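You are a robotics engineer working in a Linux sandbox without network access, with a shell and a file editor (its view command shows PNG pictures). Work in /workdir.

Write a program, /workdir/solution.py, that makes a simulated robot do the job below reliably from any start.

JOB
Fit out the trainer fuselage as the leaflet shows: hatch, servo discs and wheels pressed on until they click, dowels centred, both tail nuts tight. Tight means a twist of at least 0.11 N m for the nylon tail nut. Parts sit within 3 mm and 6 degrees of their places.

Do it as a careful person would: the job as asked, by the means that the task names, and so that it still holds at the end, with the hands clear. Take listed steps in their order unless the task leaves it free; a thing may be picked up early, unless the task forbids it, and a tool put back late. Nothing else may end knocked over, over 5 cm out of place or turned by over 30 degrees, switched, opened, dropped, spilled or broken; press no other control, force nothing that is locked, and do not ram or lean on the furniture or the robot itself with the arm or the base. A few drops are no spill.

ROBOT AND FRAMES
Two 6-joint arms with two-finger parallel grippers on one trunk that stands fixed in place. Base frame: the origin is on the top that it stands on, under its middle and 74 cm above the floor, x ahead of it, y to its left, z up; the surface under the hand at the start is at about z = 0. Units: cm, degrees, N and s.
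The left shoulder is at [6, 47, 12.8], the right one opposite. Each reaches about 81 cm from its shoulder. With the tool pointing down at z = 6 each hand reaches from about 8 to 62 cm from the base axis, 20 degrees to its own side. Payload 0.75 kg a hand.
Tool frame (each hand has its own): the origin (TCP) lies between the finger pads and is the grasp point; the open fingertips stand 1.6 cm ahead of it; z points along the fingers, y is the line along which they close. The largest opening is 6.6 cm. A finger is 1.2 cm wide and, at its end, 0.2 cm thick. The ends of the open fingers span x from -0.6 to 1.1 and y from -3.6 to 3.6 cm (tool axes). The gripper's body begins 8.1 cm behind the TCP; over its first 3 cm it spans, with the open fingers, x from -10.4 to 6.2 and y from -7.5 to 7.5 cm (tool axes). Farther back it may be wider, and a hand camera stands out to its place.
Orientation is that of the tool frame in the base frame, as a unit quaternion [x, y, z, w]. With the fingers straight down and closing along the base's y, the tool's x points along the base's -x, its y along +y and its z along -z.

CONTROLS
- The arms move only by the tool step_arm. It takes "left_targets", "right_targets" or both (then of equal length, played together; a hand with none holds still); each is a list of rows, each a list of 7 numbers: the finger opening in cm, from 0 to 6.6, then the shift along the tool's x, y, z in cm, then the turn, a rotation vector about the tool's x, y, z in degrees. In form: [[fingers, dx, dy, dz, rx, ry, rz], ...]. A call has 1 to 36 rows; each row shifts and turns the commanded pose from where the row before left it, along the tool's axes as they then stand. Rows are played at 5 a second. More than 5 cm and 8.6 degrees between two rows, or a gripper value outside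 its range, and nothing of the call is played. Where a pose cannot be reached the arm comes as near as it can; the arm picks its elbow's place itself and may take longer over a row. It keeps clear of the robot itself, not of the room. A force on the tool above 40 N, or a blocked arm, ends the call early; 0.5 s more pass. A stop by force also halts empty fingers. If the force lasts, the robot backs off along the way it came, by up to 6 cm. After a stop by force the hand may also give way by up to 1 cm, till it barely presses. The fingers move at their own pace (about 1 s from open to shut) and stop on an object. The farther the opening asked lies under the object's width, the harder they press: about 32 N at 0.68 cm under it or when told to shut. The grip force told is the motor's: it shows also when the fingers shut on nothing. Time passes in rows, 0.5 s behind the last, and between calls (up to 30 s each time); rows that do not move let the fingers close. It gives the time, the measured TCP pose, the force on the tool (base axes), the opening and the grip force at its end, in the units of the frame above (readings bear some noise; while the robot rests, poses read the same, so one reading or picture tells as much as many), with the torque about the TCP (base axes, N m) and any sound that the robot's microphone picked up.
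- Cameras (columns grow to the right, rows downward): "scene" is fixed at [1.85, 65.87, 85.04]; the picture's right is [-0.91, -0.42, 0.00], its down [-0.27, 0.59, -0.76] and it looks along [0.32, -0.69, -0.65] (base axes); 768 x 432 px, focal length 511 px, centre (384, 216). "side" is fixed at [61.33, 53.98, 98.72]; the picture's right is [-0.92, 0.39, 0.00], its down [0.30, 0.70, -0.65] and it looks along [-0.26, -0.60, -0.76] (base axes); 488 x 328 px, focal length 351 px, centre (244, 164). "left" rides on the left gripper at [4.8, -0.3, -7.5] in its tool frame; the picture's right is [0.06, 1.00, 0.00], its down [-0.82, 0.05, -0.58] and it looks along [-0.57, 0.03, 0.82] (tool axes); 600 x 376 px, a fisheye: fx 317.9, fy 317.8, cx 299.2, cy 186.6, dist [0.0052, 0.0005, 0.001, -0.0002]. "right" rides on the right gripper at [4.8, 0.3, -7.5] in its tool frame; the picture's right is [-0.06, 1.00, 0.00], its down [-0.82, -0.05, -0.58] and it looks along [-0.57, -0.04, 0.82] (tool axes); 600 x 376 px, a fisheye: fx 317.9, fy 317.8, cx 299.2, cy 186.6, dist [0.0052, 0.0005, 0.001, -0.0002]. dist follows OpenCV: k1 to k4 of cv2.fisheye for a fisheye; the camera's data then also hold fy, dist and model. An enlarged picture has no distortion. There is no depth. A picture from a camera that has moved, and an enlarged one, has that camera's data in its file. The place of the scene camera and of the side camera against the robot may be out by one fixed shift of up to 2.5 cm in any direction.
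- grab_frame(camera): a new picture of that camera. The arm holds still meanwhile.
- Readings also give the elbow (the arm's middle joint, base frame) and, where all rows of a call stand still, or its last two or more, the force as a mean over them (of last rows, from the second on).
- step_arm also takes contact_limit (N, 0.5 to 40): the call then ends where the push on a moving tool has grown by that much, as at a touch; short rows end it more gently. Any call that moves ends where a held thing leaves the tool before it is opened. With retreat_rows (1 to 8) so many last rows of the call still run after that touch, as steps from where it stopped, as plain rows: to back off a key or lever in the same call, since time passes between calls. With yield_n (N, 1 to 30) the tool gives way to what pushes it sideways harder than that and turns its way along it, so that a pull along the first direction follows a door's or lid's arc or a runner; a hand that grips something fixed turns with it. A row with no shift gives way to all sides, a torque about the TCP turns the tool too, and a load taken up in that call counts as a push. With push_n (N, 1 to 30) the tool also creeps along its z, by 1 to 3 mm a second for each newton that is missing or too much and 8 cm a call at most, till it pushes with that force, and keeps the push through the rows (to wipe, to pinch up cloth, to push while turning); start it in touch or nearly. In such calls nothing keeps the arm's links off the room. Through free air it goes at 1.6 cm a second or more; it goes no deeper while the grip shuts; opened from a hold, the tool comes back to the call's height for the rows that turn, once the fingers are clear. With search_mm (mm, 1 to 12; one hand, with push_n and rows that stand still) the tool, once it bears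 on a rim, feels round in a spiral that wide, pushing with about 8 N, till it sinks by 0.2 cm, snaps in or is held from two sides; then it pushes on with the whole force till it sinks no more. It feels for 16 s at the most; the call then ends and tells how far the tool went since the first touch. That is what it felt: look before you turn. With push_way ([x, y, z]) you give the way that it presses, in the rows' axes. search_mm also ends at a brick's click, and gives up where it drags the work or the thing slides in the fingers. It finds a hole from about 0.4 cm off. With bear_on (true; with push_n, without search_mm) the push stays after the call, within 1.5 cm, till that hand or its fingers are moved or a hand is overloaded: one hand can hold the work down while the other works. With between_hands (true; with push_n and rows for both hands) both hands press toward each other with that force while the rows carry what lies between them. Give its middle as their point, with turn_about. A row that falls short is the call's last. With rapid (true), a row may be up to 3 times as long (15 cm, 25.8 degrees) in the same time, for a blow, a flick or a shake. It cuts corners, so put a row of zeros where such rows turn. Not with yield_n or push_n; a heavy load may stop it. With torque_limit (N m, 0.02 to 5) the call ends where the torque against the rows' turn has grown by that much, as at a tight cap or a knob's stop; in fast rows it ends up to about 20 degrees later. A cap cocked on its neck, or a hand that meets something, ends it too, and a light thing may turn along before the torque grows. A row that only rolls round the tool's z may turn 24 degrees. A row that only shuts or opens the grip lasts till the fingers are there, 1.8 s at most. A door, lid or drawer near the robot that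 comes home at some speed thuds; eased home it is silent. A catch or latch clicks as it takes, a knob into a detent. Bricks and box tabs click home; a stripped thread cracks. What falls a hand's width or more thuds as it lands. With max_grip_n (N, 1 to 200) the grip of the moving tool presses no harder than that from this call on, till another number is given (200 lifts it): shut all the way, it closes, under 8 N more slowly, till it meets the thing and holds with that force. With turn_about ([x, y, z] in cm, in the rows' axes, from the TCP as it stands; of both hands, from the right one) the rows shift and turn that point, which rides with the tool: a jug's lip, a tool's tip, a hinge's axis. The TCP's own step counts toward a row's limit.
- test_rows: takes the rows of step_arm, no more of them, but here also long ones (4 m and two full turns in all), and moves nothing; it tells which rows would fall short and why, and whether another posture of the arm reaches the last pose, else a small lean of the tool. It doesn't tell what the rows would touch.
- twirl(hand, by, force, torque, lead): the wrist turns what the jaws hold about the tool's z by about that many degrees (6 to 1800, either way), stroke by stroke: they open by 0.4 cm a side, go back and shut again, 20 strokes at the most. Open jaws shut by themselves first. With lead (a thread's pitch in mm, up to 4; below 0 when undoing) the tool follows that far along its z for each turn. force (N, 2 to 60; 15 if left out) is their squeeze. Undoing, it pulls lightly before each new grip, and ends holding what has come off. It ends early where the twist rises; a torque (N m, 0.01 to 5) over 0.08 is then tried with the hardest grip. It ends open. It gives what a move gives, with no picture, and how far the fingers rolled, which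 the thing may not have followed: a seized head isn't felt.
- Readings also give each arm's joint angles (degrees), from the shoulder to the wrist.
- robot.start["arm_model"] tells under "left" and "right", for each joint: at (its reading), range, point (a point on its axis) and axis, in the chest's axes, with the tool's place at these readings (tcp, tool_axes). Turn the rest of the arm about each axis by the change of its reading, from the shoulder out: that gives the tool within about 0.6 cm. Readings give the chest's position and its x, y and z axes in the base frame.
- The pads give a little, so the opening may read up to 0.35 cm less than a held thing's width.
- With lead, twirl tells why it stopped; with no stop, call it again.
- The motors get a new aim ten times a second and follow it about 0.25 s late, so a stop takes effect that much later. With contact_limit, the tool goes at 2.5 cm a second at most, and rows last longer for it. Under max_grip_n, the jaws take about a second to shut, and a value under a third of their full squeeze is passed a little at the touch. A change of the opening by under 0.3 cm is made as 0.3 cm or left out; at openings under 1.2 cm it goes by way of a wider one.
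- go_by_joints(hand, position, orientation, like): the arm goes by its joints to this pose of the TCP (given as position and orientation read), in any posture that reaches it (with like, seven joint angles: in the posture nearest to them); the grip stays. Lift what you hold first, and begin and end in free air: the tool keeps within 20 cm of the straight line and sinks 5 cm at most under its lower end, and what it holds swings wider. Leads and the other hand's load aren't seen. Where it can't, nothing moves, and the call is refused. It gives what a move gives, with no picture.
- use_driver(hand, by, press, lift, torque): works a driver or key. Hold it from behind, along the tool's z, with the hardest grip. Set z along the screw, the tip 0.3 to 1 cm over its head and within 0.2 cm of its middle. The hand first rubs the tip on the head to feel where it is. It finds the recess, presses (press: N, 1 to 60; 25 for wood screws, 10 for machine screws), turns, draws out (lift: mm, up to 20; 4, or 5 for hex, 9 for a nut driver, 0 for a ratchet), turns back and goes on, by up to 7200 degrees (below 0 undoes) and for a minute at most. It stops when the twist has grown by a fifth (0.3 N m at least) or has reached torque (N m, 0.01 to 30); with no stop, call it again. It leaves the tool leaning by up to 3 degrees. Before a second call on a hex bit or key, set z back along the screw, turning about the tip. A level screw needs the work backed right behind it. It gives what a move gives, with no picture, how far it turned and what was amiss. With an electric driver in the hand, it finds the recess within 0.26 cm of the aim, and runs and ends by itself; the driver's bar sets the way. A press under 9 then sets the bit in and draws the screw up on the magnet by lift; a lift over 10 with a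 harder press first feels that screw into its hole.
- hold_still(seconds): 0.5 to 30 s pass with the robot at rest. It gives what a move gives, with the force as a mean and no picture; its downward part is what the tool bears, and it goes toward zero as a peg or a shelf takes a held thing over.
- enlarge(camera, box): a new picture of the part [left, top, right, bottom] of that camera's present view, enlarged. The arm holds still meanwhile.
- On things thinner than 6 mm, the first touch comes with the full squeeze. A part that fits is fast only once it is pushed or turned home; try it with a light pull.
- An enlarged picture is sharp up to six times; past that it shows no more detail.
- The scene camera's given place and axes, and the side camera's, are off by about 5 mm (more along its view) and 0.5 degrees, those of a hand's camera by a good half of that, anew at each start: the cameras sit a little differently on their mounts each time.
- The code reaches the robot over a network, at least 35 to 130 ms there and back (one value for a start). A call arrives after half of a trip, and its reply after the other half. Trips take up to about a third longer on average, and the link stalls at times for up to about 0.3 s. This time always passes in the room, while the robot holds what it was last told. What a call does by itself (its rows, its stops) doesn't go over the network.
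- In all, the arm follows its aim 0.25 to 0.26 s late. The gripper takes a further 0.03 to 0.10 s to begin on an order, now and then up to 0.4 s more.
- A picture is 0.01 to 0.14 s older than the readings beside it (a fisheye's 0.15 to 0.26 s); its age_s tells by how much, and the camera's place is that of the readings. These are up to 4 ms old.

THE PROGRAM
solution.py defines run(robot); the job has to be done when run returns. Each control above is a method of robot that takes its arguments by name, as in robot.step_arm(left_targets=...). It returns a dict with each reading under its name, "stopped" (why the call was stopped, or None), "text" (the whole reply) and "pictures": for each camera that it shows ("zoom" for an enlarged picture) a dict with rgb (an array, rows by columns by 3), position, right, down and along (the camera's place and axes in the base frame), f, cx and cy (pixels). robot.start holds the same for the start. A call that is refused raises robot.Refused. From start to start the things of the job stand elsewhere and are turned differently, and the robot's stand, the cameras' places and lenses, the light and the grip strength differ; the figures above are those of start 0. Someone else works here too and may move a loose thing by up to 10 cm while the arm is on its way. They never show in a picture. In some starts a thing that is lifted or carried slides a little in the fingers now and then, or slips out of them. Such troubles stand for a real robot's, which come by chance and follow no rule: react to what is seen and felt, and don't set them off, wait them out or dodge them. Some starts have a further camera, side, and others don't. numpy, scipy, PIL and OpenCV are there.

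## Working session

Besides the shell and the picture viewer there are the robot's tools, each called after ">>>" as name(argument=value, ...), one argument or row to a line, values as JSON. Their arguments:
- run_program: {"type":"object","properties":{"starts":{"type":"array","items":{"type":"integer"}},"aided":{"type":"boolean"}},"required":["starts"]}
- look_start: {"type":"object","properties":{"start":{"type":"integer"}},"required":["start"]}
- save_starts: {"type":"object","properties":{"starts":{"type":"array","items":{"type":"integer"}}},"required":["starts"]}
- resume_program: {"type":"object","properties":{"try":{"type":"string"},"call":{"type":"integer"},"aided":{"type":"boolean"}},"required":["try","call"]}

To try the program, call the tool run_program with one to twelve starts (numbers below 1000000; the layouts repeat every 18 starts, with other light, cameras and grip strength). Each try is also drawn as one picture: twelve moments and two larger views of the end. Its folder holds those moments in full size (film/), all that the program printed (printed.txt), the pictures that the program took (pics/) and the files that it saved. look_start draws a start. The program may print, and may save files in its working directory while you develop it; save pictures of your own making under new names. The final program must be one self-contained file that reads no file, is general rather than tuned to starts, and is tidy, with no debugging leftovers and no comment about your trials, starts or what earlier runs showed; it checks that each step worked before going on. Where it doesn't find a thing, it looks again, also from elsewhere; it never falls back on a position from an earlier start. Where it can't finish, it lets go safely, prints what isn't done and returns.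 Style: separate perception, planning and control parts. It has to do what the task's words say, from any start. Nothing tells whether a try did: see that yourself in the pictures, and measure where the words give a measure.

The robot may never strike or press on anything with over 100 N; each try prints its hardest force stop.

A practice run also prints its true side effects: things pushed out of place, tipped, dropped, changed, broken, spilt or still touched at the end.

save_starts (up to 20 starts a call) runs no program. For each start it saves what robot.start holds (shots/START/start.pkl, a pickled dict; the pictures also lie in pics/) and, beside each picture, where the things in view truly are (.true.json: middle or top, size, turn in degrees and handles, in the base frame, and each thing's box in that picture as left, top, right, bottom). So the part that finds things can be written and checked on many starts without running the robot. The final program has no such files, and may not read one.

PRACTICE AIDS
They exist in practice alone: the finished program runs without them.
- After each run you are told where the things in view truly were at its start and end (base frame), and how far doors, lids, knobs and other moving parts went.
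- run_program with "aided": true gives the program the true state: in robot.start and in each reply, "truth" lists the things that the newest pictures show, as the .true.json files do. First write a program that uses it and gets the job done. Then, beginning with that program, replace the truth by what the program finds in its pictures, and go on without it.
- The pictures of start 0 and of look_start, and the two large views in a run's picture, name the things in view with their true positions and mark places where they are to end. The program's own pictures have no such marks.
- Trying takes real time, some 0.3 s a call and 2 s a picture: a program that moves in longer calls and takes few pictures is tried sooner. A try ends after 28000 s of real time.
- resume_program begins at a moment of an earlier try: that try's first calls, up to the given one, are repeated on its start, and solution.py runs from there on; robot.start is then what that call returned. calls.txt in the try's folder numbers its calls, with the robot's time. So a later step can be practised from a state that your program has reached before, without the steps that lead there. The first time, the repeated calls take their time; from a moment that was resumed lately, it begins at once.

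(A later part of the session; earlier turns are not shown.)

```bash
cd /workdir; cat src/65_insert.py src/60_hand.py
```

```text
# ======================================================================================================
# CONTROL: putting a part in
# ======================================================================================================
class Insertion:
    """Brings the load of a hand home. Distances are reckoned back from the part's place, against the seat's way."""
    NUDGE = 4

    def __init__(self, job, hand, plan):
        self.job, self.hand, self.plan, self.seat, self.way = job, hand, plan, plan.seat, plan.seat.way
        self.offset, self.clear, hand.sounds = np.eye(4), plan.seat.clear, ""

    def tool(self, before):
        return self.offset @ self.seat.before(before) @ self.plan.seated @ inverse(self.hand.hold)

    @property
    def point(self):
        return self.hand.hold[:3, 3]

    @property
    def short(self):
        return -self.hand.miss(self.tool(0), self.point) @ self.way

    def wiggle(self, goal, point, force):
        self.hand.wiggle(goal, point, self.way, force, self.NUDGE)

    def carry_out(self):
        hand, seat = self.hand, self.seat
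        if not seat.holds(hand.tool @ hand.hold):
            self.come_near()
            self.enter(seat.gate)
        if seat.second and self.short > seat.second.before - 0.6:
            self.thread(seat.second)
        if seat.depth > 0.6:
            self.advance(seat.short)
        for _ in range(4):
            if seat.second and 0.06 < abs(self.short) < 1:
                hand.creep(self.tool(-0.5 * self.short), np.sign(self.short) * self.way, 0)
        print(seat.name, "short", self.short, hand.sounds)  # DBG
        for _ in range(2):
            if seat.clicks and not hand.clicked():
                self.press(self.point)
        self.plan.thing.pose, hand.load = hand.tool @ hand.hold, None
        hand.set_fingers(self.plan.grip.loose)
        self.leave()

    def come_near(self):
        self.job.move(self.hand, self.tool(self.clear))
        self.job.take_bearings(self.hand)

    def leave(self):
        self.job.back_off(self.hand, approach_distance(self.seat.kind, self.plan.grip))

    def draw_out(self):
        self.hand.slide(self.seat.before(self.clear - self.short) @ self.hand.tool, 0.5)

    def enter(self, gate):
        """Finds the way through a gate, aiming a little differently each time that it fails."""
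        hand, seat, aims = self.hand, self.seat, Aims(self.seat, gate)
        points = apply(inverse(self.plan.seated) @ seat.pose, gate.points)
        misses = lambda: hand.miss(self.tool(gate.before), apply(hand.hold, points))
        creep = lambda *step: hand.creep_along(lambda back: self.tool(gate.before + back), *step, run_up=self.clear - gate.before)
        for attempt in range(8):
            self.offset = aims.best()
            for _ in range(3):
                for before, trust in ((1.6, 0), (1.1, 1), (0.65, 0.7)):
                    creep(before, trust)
                self.job.take_bearings(hand)
                creep(0.25)
                if np.linalg.norm(np.cross(misses().mean(0), self.way)) < 0.8 * gate.capture:
                    break
            self.offset = globals().get("MISAIM", lambda s, a: np.eye(4))(seat, attempt) @ self.offset  # DBG
            creep(-0.15)
            tried, tip = hand.tool @ hand.hold @ inverse(seat.before(gate.before) @ self.plan.seated), apply(hand.hold, points.mean(0))
            print(seat.name, "try", attempt, "miss", misses().mean(0))  # DBG
            if gate.before < 0.6:
                if not seat.clicks or self.snap_on(tip, 0.4 + 0.04 * attempt):
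                    return
            else:
                creep(-0.55)
                for last in (False, True):
                    if min(misses() @ self.way) > 0.3:
                        self.job.take_bearings(hand)
                    if min(misses() @ self.way) > 0.3:
                        return
                    if not last:
                        self.wiggle(self.tool(self.short), tip, 5)
                        creep(-0.7)
                        print("wiggled", misses().mean(0))  # DBG
            aims.rule_out(tried)
        raise Trouble("it does not go in")

    def snap_on(self, tip, most):
        """Feels a shallow part into its seat, and presses it only if it has sunk to less than `most` short."""
        hand, entered = self.hand, self.seat.depth - 0.15
        self.wiggle(self.tool(entered), tip, 4)
        print("light", hand.miss(self.tool(0), tip), hand.sounds)  # DBG
        if self.short > entered + 0.05:
            hand.rub(self.tool(self.short - 0.05), tip, self.way, 3, 0.26)
            self.wiggle(self.tool(entered), tip, 4)
            print("rubbed", hand.miss(self.tool(0), tip), hand.sounds)  # DBG
        if self.short < most:
            self.press(tip)
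        if self.short < -0.3 and not hand.clicked():
            raise Trouble("it found nothing to hold it")
        return hand.clicked()

    def press(self, point):
        """Pushes harder and harder till a click is heard, and lets up again."""
        short = self.short
        for share in (0.45, 0.72, 1):
            try:
                if not self.hand.clicked():
                    short = min(short, self.short + 0.1)
                    self.wiggle(self.tool(short), point, share * self.seat.clicks)
                    print("press", share, self.hand.miss(self.tool(0), point), self.hand.reply[self.hand.side + "_force"], self.hand.sounds)  # DBG
            except Stopped:
                print("press stopped", share, self.hand.reply["stopped"], self.hand.miss(self.tool(0), point), self.hand.sounds)  # DBG
                break
        self.hand.push(self.tool(short), point, np.outer([4, 0, 0], self.way))

    def advance(self, end):
        """Goes on in short strokes for as long as the load follows; tells whether it got to the end."""
        for _ in range(8):
            now = self.short
            if now < end + 0.15:
                break
            goal = max(now - 1.5, end - 0.05)
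            self.hand.stroke(self.tool(now), self.tool(goal))
            if self.short > goal + 0.3:
                self.wiggle(self.tool(self.short), self.point, 5)
                print("stuck", now, goal, self.short)  # DBG
            if self.short > now - 0.1:
                break
        return self.short < end + 0.3

    def thread(self, gate):
        """Finds the second hole for a rod that is through the first. The rod tips in the fingers as the hand rises and
        sinks, so its end is rubbed up and down the far wall."""
        hand, aims = self.hand, Aims(self.seat, gate)
        self.advance(gate.before + 0.9)
        for attempt in range(6):
            self.offset = aims.best()
            hand.stroke(hand.tool, self.tool(gate.before + 1.2))
            self.job.take_bearings(hand, measure_hold=False)
            hand.stroke(hand.tool, self.tool(gate.before - 0.65), 0.3)
            wall = self.short
            print("thread", attempt, hand.miss(self.tool(gate.before), self.point))  # DBG
            for rise in np.interp(np.arange(1, 25), (0, 6, 18, 24), (0, -0.42, 0.42, 0)) if wall > gate.before - 0.4 else ():
                hand.step(shift(z=rise) @ self.tool(wall - 0.5))
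                print("  scan", round(rise, 2), hand.miss(self.tool(gate.before), self.point), hand.reply[hand.side + "_force"])  # DBG
                if self.short < wall - 0.28:
                    break
            if self.short < max(wall - 0.28, gate.before - 0.4):
                self.offset = shift(z=hand.miss(self.tool(self.short), self.point)[2]) @ self.offset
                if self.advance(gate.before - 1.1):
                    return
            aims.rule_out(self.offset)
        raise Trouble("it does not find the second hole")


class Mounting(Insertion):
    """Slides a wheel onto its axle. The wheel can swivel between the fingers, so the hand turns about the mouth of
    its hub, as it goes, to wherever there is room."""
    NUDGE = 0

    def __init__(self, job, hand, plan):
        super().__init__(job, hand, plan)
        self.room, self.leans = job.planner.room(hand.load), {}
        self.lay_course()

    @property
    def mouth(self):
        return apply(self.hand.hold @ inverse(self.plan.seated) @ self.seat.pose, self.seat.gate.points[0])

    def poise(self, tool, like, spread=2):
        return self.job.planner.poise(self.room, self.hand.side, tool, self.mouth, self.hand.opening + 0.15, like, spread)

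    def lay_course(self):
        """Finds the turn of the hand at some places along the axle's line, as far out as there is room."""
        tool, self.leans = self.plan.put() @ spin("y", 6), {}
        for before in (0, 0.5, 1, 1.6, self.seat.clear, 3.8):
            tool = self.poise(super().tool(before), tool, 2 if before else 6)
            margin = self.job.planner.margin(self.room, self.hand.side, tool, self.hand.opening + 0.15)
            if before <= self.seat.clear or margin > 0.4:
                self.leans[before], self.clear = turn_vector(inverse(self.plan.put()) @ tool), before
            print("lean", before, np.degrees(turn_vector(inverse(self.plan.put()) @ tool)), margin)  # DBG

    def tool(self, before):
        leaning = [np.interp(before, list(self.leans), angles) for angles in np.transpose(list(self.leans.values()))]
        turn = self.plan.put()[:3, :3] @ turn_matrix(leaning)
        return pose(apply(super().tool(before), self.mouth) - turn @ self.mouth, turn)

    def upward(self, tool):
        """Poses that lead from this one up into the open."""
        poses = [tool]
        for _ in range(3):
            poses.append(self.poise(shift(z=1.2) @ poses[-1], poses[-1], 1))
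        return poses

    def come_near(self):
        self.job.move(self.hand, self.upward(self.tool(self.clear))[-1])
        self.job.take_bearings(self.hand)
        self.lay_course()
        self.hand.trace(self.upward(self.tool(self.clear))[::-1])
        print("down", self.hand.miss(self.tool(self.clear), self.mouth), self.hand.reply[self.hand.side + "_force"])  # DBG

    def leave(self):
        self.hand.trace(self.upward(self.hand.tool))

    def draw_out(self):
        self.hand.trace([self.tool(before) for before in self.leans if before > self.short] + self.upward(self.tool(self.clear)))


# ======================================================================================================
# CONTROL: one arm. Its soft joints sag, and trail their aims by an amount that depends on the way they last went.
# ======================================================================================================
def signs(values):
    return np.where(values > 0, 1, -1)


def circling(way, sizes, step):
    """Vectors of these sizes across a way, each turned on by `step` degrees."""
    first, turns = unit(np.cross(way, [1, 0, 0])), np.radians(step * np.arange(len(sizes)))
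    return sizes[:, None] * (np.outer(np.cos(turns), first) + np.outer(np.sin(turns), np.cross(way, first)))


class Hand:
    SOFTNESS = np.array([0.68, 0.26, 0.24, 1.1, 0.45, 2.8])  # degrees for a newton metre

    def __init__(self, robot, calibration, side):
        self.robot, self.calibration, self.side, self.arm = robot, calibration, side, calibration.arms[side]
        self.ways, self.bias, self.fingers = np.zeros(6), np.zeros(6), MAX_OPENING
        self.load, self.hold, self.span, self.sounds = None, None, 0.0, ""
        self.read(robot.start)
        self.send(self.joints)

    def read(self, reply):
        self.reply, self.joints = reply, self.arm.solve(read_pose(reply, self.side))
        self.opening = reply[self.side + "_gripper_width"]
        self.sounds += str(reply.get("heard") or "")
        if reply.get("stopped"):
            self.command = read_pose(reply, self.side)
        if self.load and self.opening < self.span - min(0.8, 0.6 * self.span):
            self.load.pose, self.load = self.tool @ self.hold, None
            raise Trouble("it slipped out of the fingers")
        if reply.get("stopped"):
            raise Stopped(reply["stopped"])

    @property
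    def tool(self):
        return self.calibration.tool(self.side, self.joints)

    def balls(self, opening=None):
        fingers = hand_balls(self.opening if opening is None else opening)
        return np.vstack([fingers, moved_balls(self.hold, SKINS[self.load.kind])]) if self.load else fingers

    def lag(self, joints, ways):
        upper, fore, hand = np.sin(np.radians([joints[1] + self.arm.bend, joints[1] + joints[2], joints[1] + joints[2] + joints[4]]))
        sag = np.array([0, 0.8 * upper + 0.65 * fore + 0.15 * hand, 0.52 * fore + 0.35 * hand, 0, 0.2 * hand, 0])
        return sag + self.bias - ways * np.array([0.34, 0.17 + 0.47 * abs(sag[1]), 0.45, 0.15, 0.15, 0.2])

    def order(self, control, **arguments):
        try:
            self.read(control(**arguments))
        except self.robot.Refused:
            self.command = read_pose(self.reply, self.side)
            raise Trouble("out of reach")

    def send(self, joints):
        """Has the joints go straight to these readings, which is the most exact way to make a short move."""
        self.aim, self.command = joints, self.arm.tool(joints - self.lag(joints, self.ways))
        self.order(self.robot.go_by_joints, hand=self.side, position=self.command[:3, 3].tolist(),
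                   orientation=Rotation.from_matrix(self.command[:3, :3]).as_quat().tolist(), like=self.reply[self.side + "_joint angles"])

    def play(self, poses, **options):
        """Sends poses (as the robot reads them) in rows."""
        rows = []
        for goal in poses:
            start = self.command
            count = int(max(np.linalg.norm(goal[:3, 3] - start[:3, 3]) / 4.8, angle_between(start, goal) / 8.3)) + 1
            for n in range(1, count + 1):
                step, self.command = inverse(self.command) @ blend(start, goal, n / count), blend(start, goal, n / count)
                rows.append([float(v) for v in (self.fingers, *step[:3, 3], *np.degrees(turn_vector(step)))])
        for first in range(0, len(rows), 36):
            self.order(self.robot.step_arm, **{self.side + "_targets": rows[first:first + 36]}, **options)
            if "out of reach" in self.reply["text"]:
                self.command = read_pose(self.reply, self.side)
                raise Trouble("out of reach")

    def turn_to(self, before, after):
        self.ways = np.where(np.abs(after - before) > 0.02, signs(after - before), self.ways)

    def follow(self, path, opening=None, **options):
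        """Has the joints themselves follow a path of readings and come to rest; the fingers may be set first."""
        poses, self.fingers = ([], self.fingers) if opening is None else ([self.command], opening)
        for before, after in zip(path, path[1:]):
            self.turn_to(before, after)
            poses.append(self.arm.tool(after - self.lag(after, self.ways)))
        self.aim = path[-1]
        self.play(poses + poses[-1:], **options)

    def travel(self, corners):
        """Goes by way of corners in joint space, slowly near both ends."""
        marks = np.r_[0, np.cumsum([self.arm.sweep(*pair) for pair in zip(corners, corners[1:])])]
        stops = [0.0]
        while stops[-1] < marks[-1]:
            stops.append(stops[-1] + min(3.6, 1.2 + 0.5 * stops[-1], 0.7 + 0.35 * (marks[-1] - stops[-1])))
        stops = np.array(stops) * marks[-1] / max(stops[-1], 1e-9)
        self.follow(np.array([np.interp(stops, marks, joint) for joint in np.transpose(corners)]).T)

    def line(self, start, goal, step):
        count = int(max(np.linalg.norm(goal[:3, 3] - start[:3, 3]), angle_between(start, goal) / 4) / step) + 1
        path = self.calibration.joints(self.side, np.array([blend(start, goal, n / count) for n in range(count + 1)]))
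        if np.isnan(path).any():
            raise Trouble("out of reach")
        return path

    def slide(self, goal, step=1.0):
        """Moves the tool in a straight line through free air."""
        self.follow(self.line(self.tool, goal, step))

    def trace(self, poses):
        self.follow(np.vstack([self.line(start, goal, 0.6) for start, goal in zip([self.tool, *poses], poses)]))

    def stroke(self, start, goal, step=0.4, **options):
        """Goes on from where the tool has homed in, perhaps into touch."""
        self.follow(self.line(start, goal, step), **options)

    def step(self, goal):
        """Goes on to a pose close to the one last aimed at."""
        joints = self.calibration.joints(self.side, goal)
        if np.isnan(joints).any():
            raise Trouble("out of reach")
        self.turn_to(self.aim, joints)
        self.send(joints)

    def miss(self, goal, point):
        return apply(self.tool, point) - apply(goal, point)

    def creep(self, goal, way, before, trust=0.5):
        self.creep_along(lambda back: pose(-back * way) @ goal, before, trust)

    def creep_along(self, course, before, trust=0.5, run_up=1.6):
        """One step of an approach on which each joint keeps turning one way; `course` gives the poses by their distance
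        from the goal. `trust` is how much of the step's error is put down to the joints' lag; with none, the joints
        take up their places for the approach."""
        back = min(before, 0.25 + (before - 0.25) * (run_up - 0.25) / 1.35) if before > 0.25 else before
        onward, end, *backs = self.calibration.joints(self.side, np.array([course(d) for d in (-0.2, 0, back, back / 2)]))
        near = next((joints for joints in backs if self.arm.slack(joints) > -4), end)
        ways, start = signs(onward - end), self.joints
        aim = near if before < 0.3 else end - ways * np.maximum(ways * (end - near), 0.4 * back)
        if np.isnan(aim + onward).any():
            raise Trouble("out of reach")
        self.ways = ways if trust or before < 0.3 else signs(aim - start)
        self.send(aim)
        if before > 0:
            told = (self.ways * (self.joints - start) > 0.08) | (self.ways * (aim - self.joints) > 0)
            self.bias = np.clip(self.bias + (trust or 0.7) * told * (self.joints - aim), -1.5, 1.5)

    def push(self, goals, point, forces):
        """Aims so far beyond poses that the tool, held there at one of its points, pushes with these forces in turn."""
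        path, poses = self.calibration.joints(self.side, np.broadcast_to(goals, (len(forces), 4, 4))), []
        if np.isnan(path).any():
            raise Trouble("out of reach")
        for before, joints, force in zip([path[0], *path], path, forces @ self.calibration.fuselage[:3, :3].T):
            self.turn_to(before, joints)
            torque = np.r_[force, np.cross(apply(self.arm.tool(joints), point), force)] @ np.degrees(self.arm.twists(joints)) / 100
            poses.append(self.arm.tool(joints - self.lag(joints, self.ways) + self.SOFTNESS * torque))
        self.play(poses)

    def wiggle(self, goal, point, way, force, nudge):
        """Pushes along `way` while nudging the tool round and round, so that friction does not keep it from giving way."""
        nudges = circling(way, nudge * np.array([0, 0.5, 1, 1, 1, 1, 1, 0.75, 0.4, 0, 0]), 72)
        here, onward = self.calibration.joints(self.side, np.array([goal, pose(0.2 * way) @ goal]))
        self.ways = np.nan_to_num(np.tanh((onward - here) / 0.1))
        self.push(goal, point, np.outer(np.minimum(1, 0.4 + 0.2 * np.arange(11)), force * way) + nudges)

    def rub(self, goal, point, way, force, reach):
        """Slides the tool round in a widening spiral, and back to its middle, while it pushes along `way`."""
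        moves = circling(way, reach * np.r_[0, np.linspace(0.25, 1, 31), 0.6, 0.3, 0, 0], 30)
        self.push(np.array([pose(move) @ goal for move in moves]), point, np.outer(np.ones(len(moves)), force * way))

    def set_fingers(self, opening, **options):
        self.fingers = float(np.clip(opening, 0, MAX_OPENING))
        self.play([self.command], **options)

    def picture(self, box):
        reply = self.robot.enlarge(camera=self.side, box=box)
        self.sounds += str(reply.get("heard") or "")
        return reply["pictures"]["zoom"]

    def clicked(self):
        return "snap" in self.sounds or "click" in self.sounds
```

```bash
cd /workdir; cat src/50_room.py src/52_grips.py
```

```text
# ======================================================================================================
# PLANNING: room to move
# ======================================================================================================
def skin(solids, spacing, margin=0.0):
    """Balls (x, y, z, radius) spread over the surface of solids."""
    points = []
    for solid in solids:
        for corners in solid.points[ConvexHull(solid.points).simplices]:
            n = int(1.5 * np.linalg.norm(corners - np.roll(corners, 1, 0), axis=1).max() / spacing) + 1
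            points.append(np.array([(i, j, n - i - j) for i in range(n + 1) for j in range(n + 1 - i)]) @ corners / n)
    points = np.vstack(points)
    points = points[np.argsort(-np.linalg.norm(points - points.mean(0), axis=1))]
    points = points[np.unique(np.floor(points / spacing), axis=0, return_index=True)[1]]
    return np.c_[points, np.full(len(points), margin)]


def moved_balls(matrix, balls):
    return np.c_[apply(matrix, balls[:, :3]), balls[:, 3]]


FINGER_BALLS = np.vstack([skin(finger_shape(0)[:1], 0.55), skin(finger_shape(0)[1:2], 1.2)])
FINGER_BALLS[:, 3] = 0.03 * (1.6 - FINGER_BALLS[:, 2])
BODY_BALLS = skin(gripper_shape(), 1.5, 0.4)
FINE_FINGER_BALLS, FINE_BODY_BALLS = skin(finger_shape(0)[:2], 0.3, 0.06), skin(gripper_shape(), 0.45)


def hand_balls(opening, finger=FINGER_BALLS):
    finger = finger + [0, opening / 2, 0, 0]
    return np.vstack([finger, finger * [1, -1, 1, 1]])


def arm_balls(links):
    """The upper arm and the forearm, from the frames of the joints."""
    shoulder, elbow, wrist = links[[1, 2, 4], :3, 3]
    knuckle = shoulder + links[1, :3, 2] * (links[1, :3, 2] @ (elbow - shoulder))
    housing = [point + side * links[1, :3, 1] for point in (knuckle, elbow) for side in (2, -2)]
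    return np.c_[np.vstack([np.linspace(shoulder, knuckle, 7)[3:], housing, np.linspace(elbow, wrist, 8)]), np.full(16, 4.2)]


class Room:
    """Solids to keep clear of."""

    def __init__(self, solids):
        self.solids = [solid.prepare() for solid in solids]
        self.low = np.array([solid.points.min(0) for solid in self.solids])
        self.high = np.array([solid.points.max(0) for solid in self.solids])

    def gap(self, balls, most):
        """The least distance between balls and solids, as far as it is less than `most`."""
        points, radii = balls[:, :3], balls[:, 3]
        low, high = (points - radii[:, None]).min(0), (points + radii[:, None]).max(0)
        apart = np.linalg.norm(np.maximum(np.maximum(self.low - high, low - self.high), 0), axis=1)
        for index in np.argsort(apart):
            if apart[index] >= max(most, 1e-6):
                break
            beyond = np.maximum(self.low[index] - points, points - self.high[index])
            boxed = np.maximum(beyond, 0)
            boxed = np.sqrt(np.einsum("ij,ij->i", boxed, boxed))
            near = np.nonzero(boxed - radii < max(most, 1e-6))[0]
            if len(near):
                planes = self.solids[index].planes
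                distance = (points[near] @ planes[:, :3].T + planes[:, 3]).max(1)
                most = min(most, (np.where(boxed[near] > 0, np.maximum(distance, boxed[near]), distance) - radii[near]).min())
        return most

    def hand_gap(self, tool, opening, most):
        return self.gap(moved_balls(tool, BODY_BALLS), self.gap(moved_balls(tool, hand_balls(opening)), most))


# ======================================================================================================
# PLANNING: how parts are held and where they go
# ======================================================================================================
MAX_OPENING, NUT_OPENING = 6.6, 2.7


class Grip:
    """A pose of the tool in a part's frame. The fingertips go `depth` past the point; they close along the part's y
    turned by `yaw`, and the tool is tilted about that line. `cost` tells how much less sure the hold is."""

    def __init__(self, point, yaw, tilt, width, depth=0.0, cost=0.0, aside=0.3):
        self.tool = pose(point) @ spin("z", yaw) @ spin("y", 180 - tilt) @ shift(-aside, 0, depth - 1.6)
        self.width, self.cost = width, cost + (tilt / 45) ** 2
        self.open, self.loose = min(MAX_OPENING, width + 1.6), min(MAX_OPENING, max(width + 0.7, 1.3))


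def upright_grips(point, yaw, width, steepest=45, cost=0.0):
    """Grips from above, either way round, with the lowest corner of the fingertips at the point's height."""
    return [Grip(point + 0.5 * abs(np.sin(np.radians(tilt))) * UP, yaw + turn, tilt, width, cost=cost)
            for turn in (0, 180) for tilt in np.arange(-steepest, steepest + 1, 7.5)]


def tailplane_grips():
    """Across the chord, near either tip."""
    return [Grip((x, side * y, 0.3), yaw, tilt, width, depth, cost + 0.75 - depth)
            for x, y, width, cost in ((-0.62, 9.5, 5.95, 0), (-0.75, 11, 5.7, 0.5)) for side in (1, -1) for yaw in (90, 270)
            for tilt in (-30, -15, 0, 15, 30) for depth in (0.75, 0.15)]


def fin_grips():
    """By its faces, low or high; or, with less of a hold, by its edges near the top or by an end of its foot."""
    return (upright_grips((-0.5, 0, 4.0), 0, FIN_THICKNESS, 60) + upright_grips((-1.8, 0, 7.5), 0, FIN_THICKNESS, 60, 0.5)
            + upright_grips((-1.9, 0, 8.4), 90, 4.9, 52.5, 5)
            + [Grip((0, side * 3.3, 0.3), 90 + turn, side * way * tilt, 4.0, 0, 6)
               for side in (1, -1) for turn, way in ((0, -1), (180, 1)) for tilt in (22.5, 30, 37.5, 45, 52.5)])


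def nut_grip(tilt):
    """The lowest corner of the fingertips stays just above the nut's foot, and passes it the more the tool leans."""
    sine, cosine = np.sin(np.radians(tilt)), np.cos(np.radians(tilt))
    return Grip((0.5 * sine * abs(sine), 0, 0.75), 0, tilt, 1.8, (0.52 - 0.5 * abs(sine)) / cosine)


GRIPS = {
    TANK: upright_grips((0, 0, 2.4), 0, 4.0),
    HATCH: upright_grips((0, 0, 1.15), 0, 1.6) + upright_grips((0, 0, 1.15), 90, 3.4, 37.5, 0.3),
    PACK: upright_grips((0, 0, 1.9), 90, 3.0),
    RECEIVER: upright_grips((0, 0, 1.0), 90, 2.8),
    SERVO: upright_grips((0, 0, 2.75), 90, 2.0),
    DISC: upright_grips((0, 0, 0.15), 0, 2.4, 30),
    DOWEL: [Grip((0, 5.2, 0), 270, tilt, 0.6, 0.5) for tilt in range(0, 61, 10)],
    TAILPLANE: tailplane_grips(),
    FIN: fin_grips(),
    NUT: [nut_grip(tilt) for tilt in range(-60, 61, 5)],
    WHEEL: [Grip((0, 0, 0), 90, tilt, 2 * WHEEL_RADIUS, 0.2) for tilt in (-16, -8, *range(0, 13, 2), 16)],
}
GRIPS = {kind: [grip for grip in grips if Room(kind.solids).gap(moved_balls(grip.tool, BODY_BALLS), 1) > 0.4]
         for kind, grips in GRIPS.items()}
POKES = [grip for yaw in range(0, 180, 15) for grip in upright_grips((0, 0, 0.1), yaw, 0)]


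def likenesses(kind):
    """The turns of a round part after which it is as it was."""
    if kind in (DOWEL, WHEEL):
        return np.array([spin("z", flip) @ spin("y", roll) for flip in (0, 180) for roll in range(-72, 73, 3 if kind is WHEEL else 72)])
    return np.array([spin("z", turn) for turn in range(0, 360, 360 if kind.period else 15)])


class Gate:
    """A narrow place that a part enters when it is `before` short of its seat. It finds its way in if its `points`
    come within `capture` of their places; with a `pivot` it can only be swung about that."""

    def __init__(self, before, capture, points=((0, 0, 0),), pivot=None):
        self.before, self.capture, self.points, self.pivot = before, capture, np.array(points, float), pivot


class Seat:
    """A part's place. It is in the open from `clear` before it, goes in along `way` through a gate and perhaps a
    `second` one, and may have to be pressed, with up to `clicks` newtons, till it clicks. It is let go `short` of its place."""

    def __init__(self, name, kind, position, gate, clear, way=-UP, clicks=0, short=0.0, second=None):
        self.name, self.kind, self.pose, self.way = name, kind, pose(position), np.array(way, float)
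        self.gate, self.second, self.depth, self.clear, self.clicks, self.short = gate, second, gate.before, clear, clicks, short

    @classmethod
    def spot(cls, kind, where):
        """A place to put a part down for a while."""
        seat = cls("spot", kind, (0, 0, 0), Gate(0, 0.4), 2.5)
        seat.pose = where
        return seat

    def before(self, distance):
        return pose(-distance * self.way)

    def shortfall(self, where):
        """How far a part at this pose has yet to go along the way, and how far it is off to the side."""
        apart = apply(self.pose, self.kind.centre) - apply(where, self.kind.centre)
        return apart @ self.way, np.linalg.norm(np.cross(apart, self.way))

    def holds(self, where):
        """Whether a part at this pose is at least partly in."""
        short, aside = self.shortfall(where)
        return -1 - self.depth < short < self.depth - 0.2 and aside < 0.35


def ends(x, y):
    return (x, y, 0), (-x, -y, 0)


SERVO_SEAT, DOWEL_TIP = TRAY - FLANGE, [(0, -DOWEL_HALF_LENGTH, 0)]
SEATS = [
    Seat("tank", TANK, (-6.85, 0, BAY_FLOOR), Gate(0.7, 0.3, ends(4, 0)), 5.8),
    Seat("hatch", HATCH, (-6.25, 0, RIM - 0.48), Gate(0.48, 0.15, ends(5, 0)), 2.5, clicks=32),
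    Seat("battery pack", PACK, (POCKETS[0][0], 0, 9.6), Gate(1.8, 0.2, ends(0, 2.5)), 4.3),
    Seat("receiver", RECEIVER, (POCKETS[1][0], 0, 10.6), Gate(0.8, 0.13, ends(0, 2)), 3.3),
    *[Seat(f"servo {n}", SERVO, (POCKETS[n + 1][0], 0, SERVO_SEAT), Gate(FLANGE, 0.13, ends(0, 2)), 5.0) for n in (1, 2, 3)],
    *[Seat(f"servo disc {n}", DISC, (POCKETS[n + 1][0], SHAFT_Y, SERVO_SEAT + 3.8), Gate(0.4, 0.1), 2.0, clicks=29)
      for n in (1, 2, 3)],
    *[Seat(f"{name} dowel", DOWEL, (x, 0, DOWEL_HEIGHT), Gate(DOWEL_HALF_LENGTH + 4, 0.11, DOWEL_TIP), 11.5, (0, -1, 0),
           second=Gate(DOWEL_HALF_LENGTH - 3.6, 0.11, DOWEL_TIP, (0, 1.6, 0))) for name, x in zip(("front", "rear"), DOWEL_HOLES)],
    Seat("tailplane", TAILPLANE, (STUD_X, 0, TAIL_SEAT), Gate(STUD_TOP - TAIL_SEAT, 0.13, ends(0, STUD_Y)), 3.8),
    Seat("fin", FIN, (STUD_X, 0, TAIL_SEAT + 0.6), Gate(STUD_TOP - TAIL_SEAT - 0.6, 0.13, ends(0, STUD_Y)), 3.2),
    *[Seat(f"{name} tail nut", NUT, (STUD_X, side * STUD_Y, TAIL_SEAT + 1), Gate(STUD_TOP - TAIL_SEAT - 1, 0.11), 2.8, short=0.35)
      for name, side in zip(SIDES, (1, -1))],
    *[Seat(f"{name} wheel", WHEEL, (AXLE_X, side * (COLLAR_Y + WHEEL_HALF_WIDTH), AXLE_Z),
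           Gate(AXLE_END - COLLAR_Y, 0.13, [(0, -side * WHEEL_HALF_WIDTH, 0)]), 2.5, (0, -side, 0), clicks=32)
      for name, side in (("right", -1), ("left", 1))],
]


class Aims:
    """Small offsets at which a gate may truly lie; each try that fails makes those near it less likely."""

    def __init__(self, seat, gate, count=300):
        self.way, self.gate, entry = seat.way, gate, seat.before(gate.before) @ seat.pose
        self.points, across = apply(entry, gate.points), 1 - np.abs(seat.way)
        if gate.pivot is None:
            centre, spread = self.points.mean(0), np.r_[0.11 * across, np.radians(0.9) * seat.way * (len(self.points) > 1)]
        else:
            centre, spread = apply(entry, gate.pivot), np.radians(1.2) * np.eye(6)[5]
        twists = np.vstack([np.zeros(6), RANDOM.normal(size=(count, 6)) * spread])
        self.offsets = [pose(centre) @ twist_pose(twist) @ pose(-centre) for twist in twists]
        self.places, self.chances = np.array([apply(offset, self.points) for offset in self.offsets]), np.ones(count + 1)

    def reach(self, places):
        apart = np.linalg.norm(np.cross(self.places - places[..., None, :, :], self.way), axis=-1).max(-1)
        return 1 / (1 + (apart / self.gate.capture) ** 4)

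    def best(self):
        return self.offsets[np.argmax(self.reach(self.places) @ self.chances) if self.chances.min() < 1 else 0]

    def rule_out(self, offset):
        self.chances *= 1 - 0.85 * self.reach(apply(offset, self.points))
```

```bash
cd /workdir; cat src/54_plan.py
```

```text
# ======================================================================================================
# PLANNING: grasps, views and routes
# ======================================================================================================
PARKED = {"left": np.array([0, -28, 104, 0, 100, 0.0]), "right": np.array([15, -28, 104, 0, 100, 0.0])}
SKINS = {kind: skin(kind.solids, 0.4 + kind.radius / 15) for kind in KIT}


class Trouble(Exception):
    """Something did not go as planned."""


class Stopped(Trouble):
    """The robot ended a move early."""


class Plan:
    """A hand and a grip, with the poses that the part is deemed to have where it lies and where it goes."""

    def __init__(self, cost, side, grip, thing, lying, seat, seated):
        self.cost, self.side, self.grip = cost, side, grip
        self.thing, self.lying, self.seat, self.seated = thing, lying, seat, seated

    def pick(self, back=0.0):
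        return self.lying @ self.grip.tool @ shift(z=-back)

    def put(self):
        return self.seated @ self.grip.tool


def approach_distance(kind, grip):
    """How far the tool has to draw back for its fingertips to be well clear of the part."""
    points = apply(inverse(grip.tool), SKINS[kind][:, :3])
    return 1.6 - points[np.abs(points[:, 0]) < 2, 2].min() + 2.5


def touching_distance(room, tool, balls, way):
    """How far back along a way a tool has to be for it only just to touch something."""
    back = 4.0
    for step in 2 * 0.5 ** np.arange(8):
        back += step if room.gap(moved_balls(pose(-back * way) @ tool, balls), 0.1) <= 0 else -step
    return back


class Planner:
    def __init__(self, calibration, scene):
        self.calibration, self.scene, self.setbacks = calibration, scene, []

    def room(self, without=None, more=(), table=0.0):
        """Everything in the way, with the robot's mast and the feet of its arms; the table may be deemed lower."""
        robot = [rod(5.8, "z", (0, 0), (0, 9), "black", sides=12), rod(2.6, "z", (0, 0), (0, 110), "black", sides=8)]
        robot += [rod(radius, "z", arm.shoulder[:2], (0, top), "black", sides=12)
                  for arm in self.calibration.arms.values() for radius, top in ((11, 2.5), (7.5, 15))]
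        return Room(placed(BENCH[:1], shift(z=table)) + BENCH[1:] + FUSELAGE.solids + self.scene.solids(without) + list(more)
                    + placed(robot, inverse(self.calibration.fuselage)))

    def slack(self, side, tools):
        """Degrees left to the joints' limits; the elbow's nearness to the end wall counts as such a limit."""
        arm, joints = self.calibration.arms[side], self.calibration.joints(side, tools)
        way, raised = np.radians(joints[..., 0] - heading(self.calibration.fuselage)), np.radians(joints[..., 1])
        reach = np.minimum(*[(30 * np.sin(raised) + ahead * np.cos(raised)) * np.cos(way) for ahead in (0, 6)])
        room = apply(inverse(self.calibration.fuselage), arm.shoulder)[0] + reach - 2 * np.abs(np.sin(way)) - 4.2 - END_WALL
        return np.fmin(arm.slack(joints), 3 + 8 * (room - 0.3))

    def costs(self, room, stations, openings, least):
        """For each hand the cost of each row of tool poses, by their nearness to joint limits, things and setbacks."""
        slack = {side: self.slack(side, stations).min(-1) for side in SIDES}
        gaps = np.full(len(stations), -1.0)
        for index in np.nonzero(np.maximum(*slack.values()) > 3)[0]:
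            gaps[index] = 1.0
            for tool in stations[index]:
                if gaps[index] > least:
                    gaps[index] = room.hand_gap(tool, openings[index], gaps[index])
        tightness = np.where(gaps > least, 3 * (1 - gaps) ** 3, np.inf)
        costs = {side: tightness + np.where(s > 3, (np.maximum(28 - s, 0) / 11) ** 2, np.inf) for side, s in slack.items()}
        for side, tool in self.setbacks:
            costs[side] += 3 * np.exp(-np.sum(((stations[:, 0] - tool) * [2, 2, 2, 0.25]) ** 2, axis=(1, 2)))
        return costs

    def grip_costs(self, kind, where, room, stations, opening, least):
        """For each hand and grip, the cost and the best of the poses that the part may be deemed to have."""
        poses, grips = where @ likenesses(kind), GRIPS[kind]
        tools = np.array([stations(like @ grip.tool, grip) for grip in grips for like in poses])
        costs = self.costs(room, tools, np.repeat([opening(grip) for grip in grips], len(poses)), least)
        steep = np.degrees(np.arccos(np.clip(-tools[:, 0, 2, 2], -1, 1))) / 90
        costs = {side: (cost + steep ** 2).reshape(len(grips), -1) for side, cost in costs.items()}
        return {side: (cost.min(1), poses[cost.argmin(1)]) for side, cost in costs.items()}

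    def pick_costs(self, thing, where):
        backs = {grip: approach_distance(thing.kind, grip) for grip in GRIPS[thing.kind]}
        stations = lambda tool, grip: [tool, tool @ shift(z=-1.5), tool @ shift(z=-backs[grip]), shift(z=3) @ tool]
        return self.grip_costs(thing.kind, where, self.room(thing, table=-0.8), stations, lambda grip: grip.open, 0.1)

    def seat_costs(self, seat):
        if seat.kind is WHEEL:
            entry = lambda tool, grip: [seat.before(seat.depth) @ tool]
            return self.grip_costs(WHEEL, seat.pose, self.room(), entry, lambda grip: grip.width, -0.6)
        stations = lambda tool, grip: [*(seat.before(before) @ tool for before in (seat.short, seat.depth, seat.clear)),
                                       seat.before(seat.short) @ tool @ shift(z=-2.5)]
        return self.grip_costs(seat.kind, seat.pose, self.room(table=-0.8), stations, lambda grip: grip.loose, -0.12)

    @staticmethod
    def join(thing, picks, seat, seats):
        """The best way to take a thing to a seat with one grip."""
        plans = [Plan(picks[side][0][n] + seats[side][0][n] + grip.cost, side, grip, thing, picks[side][1][n], seat, seats[side][1][n])
                 for side in SIDES for n, grip in enumerate(GRIPS[thing.kind])]
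        return min(plans, key=lambda plan: plan.cost)

    def choose(self, things, seat):
        """The best plan for one of these things; it may take the thing to a spot on the table for a new grip first."""
        seats, picks = self.seat_costs(seat), {thing: self.pick_costs(thing, thing.pose) for thing in things}
        best = min((self.join(thing, picks[thing], seat, seats) for thing in things), key=lambda plan: plan.cost)
        if best.cost > 9 and not seat.kind.stand:
            thing = min(things, key=lambda t: min(cost.min() for cost, _ in picks[t].values()))
            best = self.relay(thing, seat, best.cost - 3) or best
        return best if np.isfinite(best.cost) else None

    def relay(self, thing, seat, least=np.inf):
        """A plan to move a thing to a spot from which it is easily taken to its seat."""
        picks, seats, best = self.pick_costs(thing, thing.pose), self.seat_costs(seat), None
        enough = 2.5 + sum(min(cost.min() for cost, _ in costs.values()) for costs in (picks, seats))
        for spot in self.free_spots(thing, 30):
            first = self.join(thing, picks, spot, self.seat_costs(spot))
            if first.cost < least:
                total = first.cost + self.join(thing, self.pick_costs(thing, spot.pose), seat, seats).cost
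                if total < least:
                    best, least = first, total
            if least < enough:
                break
        return best

    def covered(self, seat):
        """The loose things that will be hard to get at once a seat above them is filled."""
        roof = Room(placed(seat.kind.solids, shift(z=-seat.pose[2, 3]) @ seat.pose))
        return [thing for thing in self.scene.loose
                if thing.kind is not seat.kind and roof.gap(moved_balls(thing.pose, SKINS[thing.kind]), 6) < 6]

    def free_spots(self, thing, count):
        room, spots = self.room(thing, table=-9), []
        for number, (x, y, turn) in enumerate(RANDOM.uniform((-35, 11, -70), (10, 32, 70), (20 * count, 3))):
            spot, gap = Seat.spot(thing.kind, shift(x, y) @ spin("z", turn)), 3 if number < 10 * count else 1.5
            if len(spots) < count and room.gap(moved_balls(spot.pose, SKINS[thing.kind]), gap) >= gap:
                spots.append(spot)
        return spots

    def nudge(self, thing, seat):
        """How the right hand's shut fingertips can swing one end of the tailplane round on its stand, to where there is
        room to grip it: their first and last poses, and the pose that the tailplane is then due to have."""
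        seats, room, plate, options = self.seat_costs(seat), self.room(thing), Room(thing.solids()), []
        for end, distance in itertools.product((1, -1), (-3.6, -2.6, -1.6, 1.6, 2.6, 3.6, 4.6)):
            turn = spin("z", -end * np.degrees(distance / (RIB_Y + 10)))
            there = thing.pose @ shift(y=-end * RIB_Y) @ turn @ shift(y=end * RIB_Y)
            options.append((self.join(thing, self.pick_costs(thing, there), seat, seats).cost + 0.5 * abs(distance), end, distance, there))
        for cost, end, distance, there in sorted(options, key=lambda option: option[0]):
            way, stations = np.sign(distance) * thing.pose[:3, 0], []
            for poke in POKES:
                tool = thing.pose @ shift(y=10 * end) @ poke.tool
                touch = pose(-touching_distance(plate, tool, hand_balls(0), way) * way) @ tool
                stations.append([pose(move) @ touch for move in (-0.5 * way, abs(distance) * way, 3 * UP - 0.5 * way)])
            costs = self.costs(room, np.array(stations), np.zeros(len(POKES)), 0.2)["right"] + [poke.cost for poke in POKES]
            if np.isfinite(cost + costs.min()):
                return *stations[costs.argmin()][:2], there
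        raise Trouble("it lies where no hand can get at it")

    def swing(self, nut, seat):
        """The hand, its tool poses along the widest clockwise stroke that there is room for round a nut, and which of
        these is best to come in by."""
        room, best = self.room(nut), (0, None, None)
        for side, grip in itertools.product(SIDES, GRIPS[NUT]):
            tools = np.array([shift(z=0.1) @ seat.pose @ spin("z", -yaw) @ grip.tool for yaw in range(0, 360, 5)])
            free = [slack > 4 and room.hand_gap(tool, NUT_OPENING, 0.3) > 0.2 for tool, slack in zip(tools, self.slack(side, tools))]
            for first in np.nonzero(free)[0]:
                count = min(np.argmin(np.roll(free, -first)), 25)
                if count - grip.cost > best[0]:
                    best = count - grip.cost, side, np.roll(tools, -first, 0)[:count]
        _, side, tools = best
        if best[0] < 4:
            raise Trouble("there is no room to turn it")
        ease = [min(slack / 20, room.hand_gap(tool, NUT_OPENING, 1)) for tool, slack in zip(tools, self.slack(side, tools @ shift(z=-2.5)))]
        return side, tools, np.argmax(ease)

    def margin(self, room, side, tool, opening):
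        """How far the hand is from things or, by a like measure, from the arm's limits."""
        reach = min(0.55, (self.slack(side, tool) + 8) / 45)
        return room.gap(moved_balls(tool, FINE_BODY_BALLS), room.gap(moved_balls(tool, hand_balls(opening, FINE_FINGER_BALLS)), reach))

    def poise(self, room, side, tool, point, opening, like, spread):
        """Turns a tool about one of its points, no more than is needed to give it room. The search begins with turns
        of about `spread` degrees from the pose `like`."""
        leaning = lambda turn: tool @ pose(point) @ pose(turn=turn_matrix(np.radians(turn))) @ pose(-point)
        cost = lambda turn: np.sum((turn / (60, 50, 40)) ** 2) - self.margin(room, side, leaning(turn), opening)
        turns = np.degrees(turn_vector(inverse(tool) @ like)) + spread * RANDOM.normal(size=(8 * spread ** 2, 3))
        turn = min(turns, key=cost)
        for size in (2, -1):
            simplex = turn + size * np.vstack([np.zeros(3), turn_matrix(RANDOM.normal(size=3))])
            turn = minimize(cost, turn, method="Nelder-Mead", options=dict(initial_simplex=simplex, xatol=0.15, fatol=0.01)).x
        return leaning(turn)

    def view(self, point, distance, sides=SIDES):
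        """A hand and a tool pose whose camera looks down on a point."""
        room, options = self.room(), []
        for side in sides:
            outward = point - apply(inverse(self.calibration.fuselage), self.calibration.arms[side].shoulder)
            for swing, tilt, share in itertools.product((0, -45, 45, -90, 90), range(-10, 51, 10), (1, 0.8)):
                turn = spin("z", np.degrees(np.arctan2(outward[1], outward[0])) + swing) @ spin("y", 180 - tilt)
                tool = pose(point) @ turn @ shift(-4.8, 0, 7.5 - share * distance)
                slack = self.slack(side, tool)
                if slack > 5:
                    options.append(((tilt / 30) ** 2 + abs(swing) / 90 + 4 * (1 - share) + 5 / slack, side, tool))
        for _, side, tool in sorted(options, key=lambda option: option[0]):
            if self.gap(room, side, self.calibration.joints(side, tool), hand_balls(MAX_OPENING), 2.5) >= 2.5:
                return side, tool
        raise Trouble("no view of that place")

    def gap(self, room, side, joints, balls, most):
        links = self.calibration.links(side, joints)
        most = room.gap(moved_balls(links[-1], balls), most)
        return room.gap(arm_balls(links), room.gap(moved_balls(links[-1], BODY_BALLS), most))

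    def freest(self, side, start, moves, balls, without=None):
        """The first of these straight moves that takes the hand no nearer to things, or else the best of them."""
        room, ranks = self.room(without), []
        now = min(self.gap(room, side, self.calibration.joints(side, start), balls, 1) - 0.1, 0.6)
        for goal in moves:
            path = self.calibration.joints(side, np.array([blend(start, goal, share) for share in (0.3, 0.6, 1)]))
            if self.calibration.arms[side].slack(path).min() > -4:
                ranks.append((min(self.gap(room, side, joints, balls, now) for joints in path), goal))
                if ranks[-1][0] >= now:
                    return goal
        return max(ranks, key=lambda rank: rank[0], default=(0, start))[1]

    def lift(self, side, tool, balls, thing):
        return self.freest(side, tool, [shift(z=height) @ tool for height in (3.5, 2.5, 1.5)], balls, thing)

    def withdrawal(self, side, tool, balls, distance):
        moves = [move for share in (1, 0.6, 0.3) for move in (tool @ shift(z=-share * distance), shift(z=share * distance) @ tool)]
        return self.freest(side, tool, moves, balls)

    def route(self, side, start, goal, balls, without=None):
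        """Joint readings from start to goal by a few corners; the margin to things grows from both ends."""
        room, arm = self.room(without), self.calibration.arms[side]
        ends = [(joints, self.gap(room, side, joints, balls, 3)) for joints in (start, goal)]

        def free(first, last, margin):
            count = int(arm.sweep(first, last) / 1.2) + 2
            for joints in np.linspace(first, last, count)[np.argsort(np.arange(count) * 0.618 % 1)]:
                wanted = min(margin, *(gap - 0.15 + 0.08 * margin * arm.sweep(joints, end) for end, gap in ends))
                if self.gap(room, side, joints, balls, wanted) < wanted - 1e-6:
                    return False
            return True

        def branches(path, margin):
            end = path[-1]
            moves = [np.array([0, -lift, fold * lift, 0, (1 - fold) * lift * level, 0])
                     for lift in (5, 10, 17, 25, 35) for fold, level in ((0, 0), (0.5, 0), (0, 1))]
            moves += list(RANDOM.normal((0, -12, 0, 0, 0, 0), (9, 8, 12, 8, 12, 12), (70, 6)) * np.linspace(1, 0.2, 70)[:, None])
            found = (path + [end + move] for move in moves
                     if arm.slack(end + move) > min(3, arm.slack(end)) and free(end, end + move, margin))
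            return list(itertools.islice(found, 12))

        trees = [[start]], [[goal]]
        for margin, afresh in ((2.5, True), (1.5, True), (0.8, True), (0.3, True), (0.3, False), (0.3, False)):
            if afresh and free(start, goal, margin):
                return [start, goal]
            trees = [tree[:1] + [longer for path in (tree[:1] if afresh else tree[-3:]) for longer in branches(path, margin)]
                     for tree in trees]
            pairs = sorted(itertools.product(*trees), key=lambda p: sum(map(arm.sweep, p[0] + p[1][::-1], p[0][1:] + p[1][::-1])))
            for first, last in pairs[::1 + len(pairs) // 300]:
                if free(first[-1], last[-1], margin):
                    return first + last[::-1]
        raise Trouble("no free route")
```

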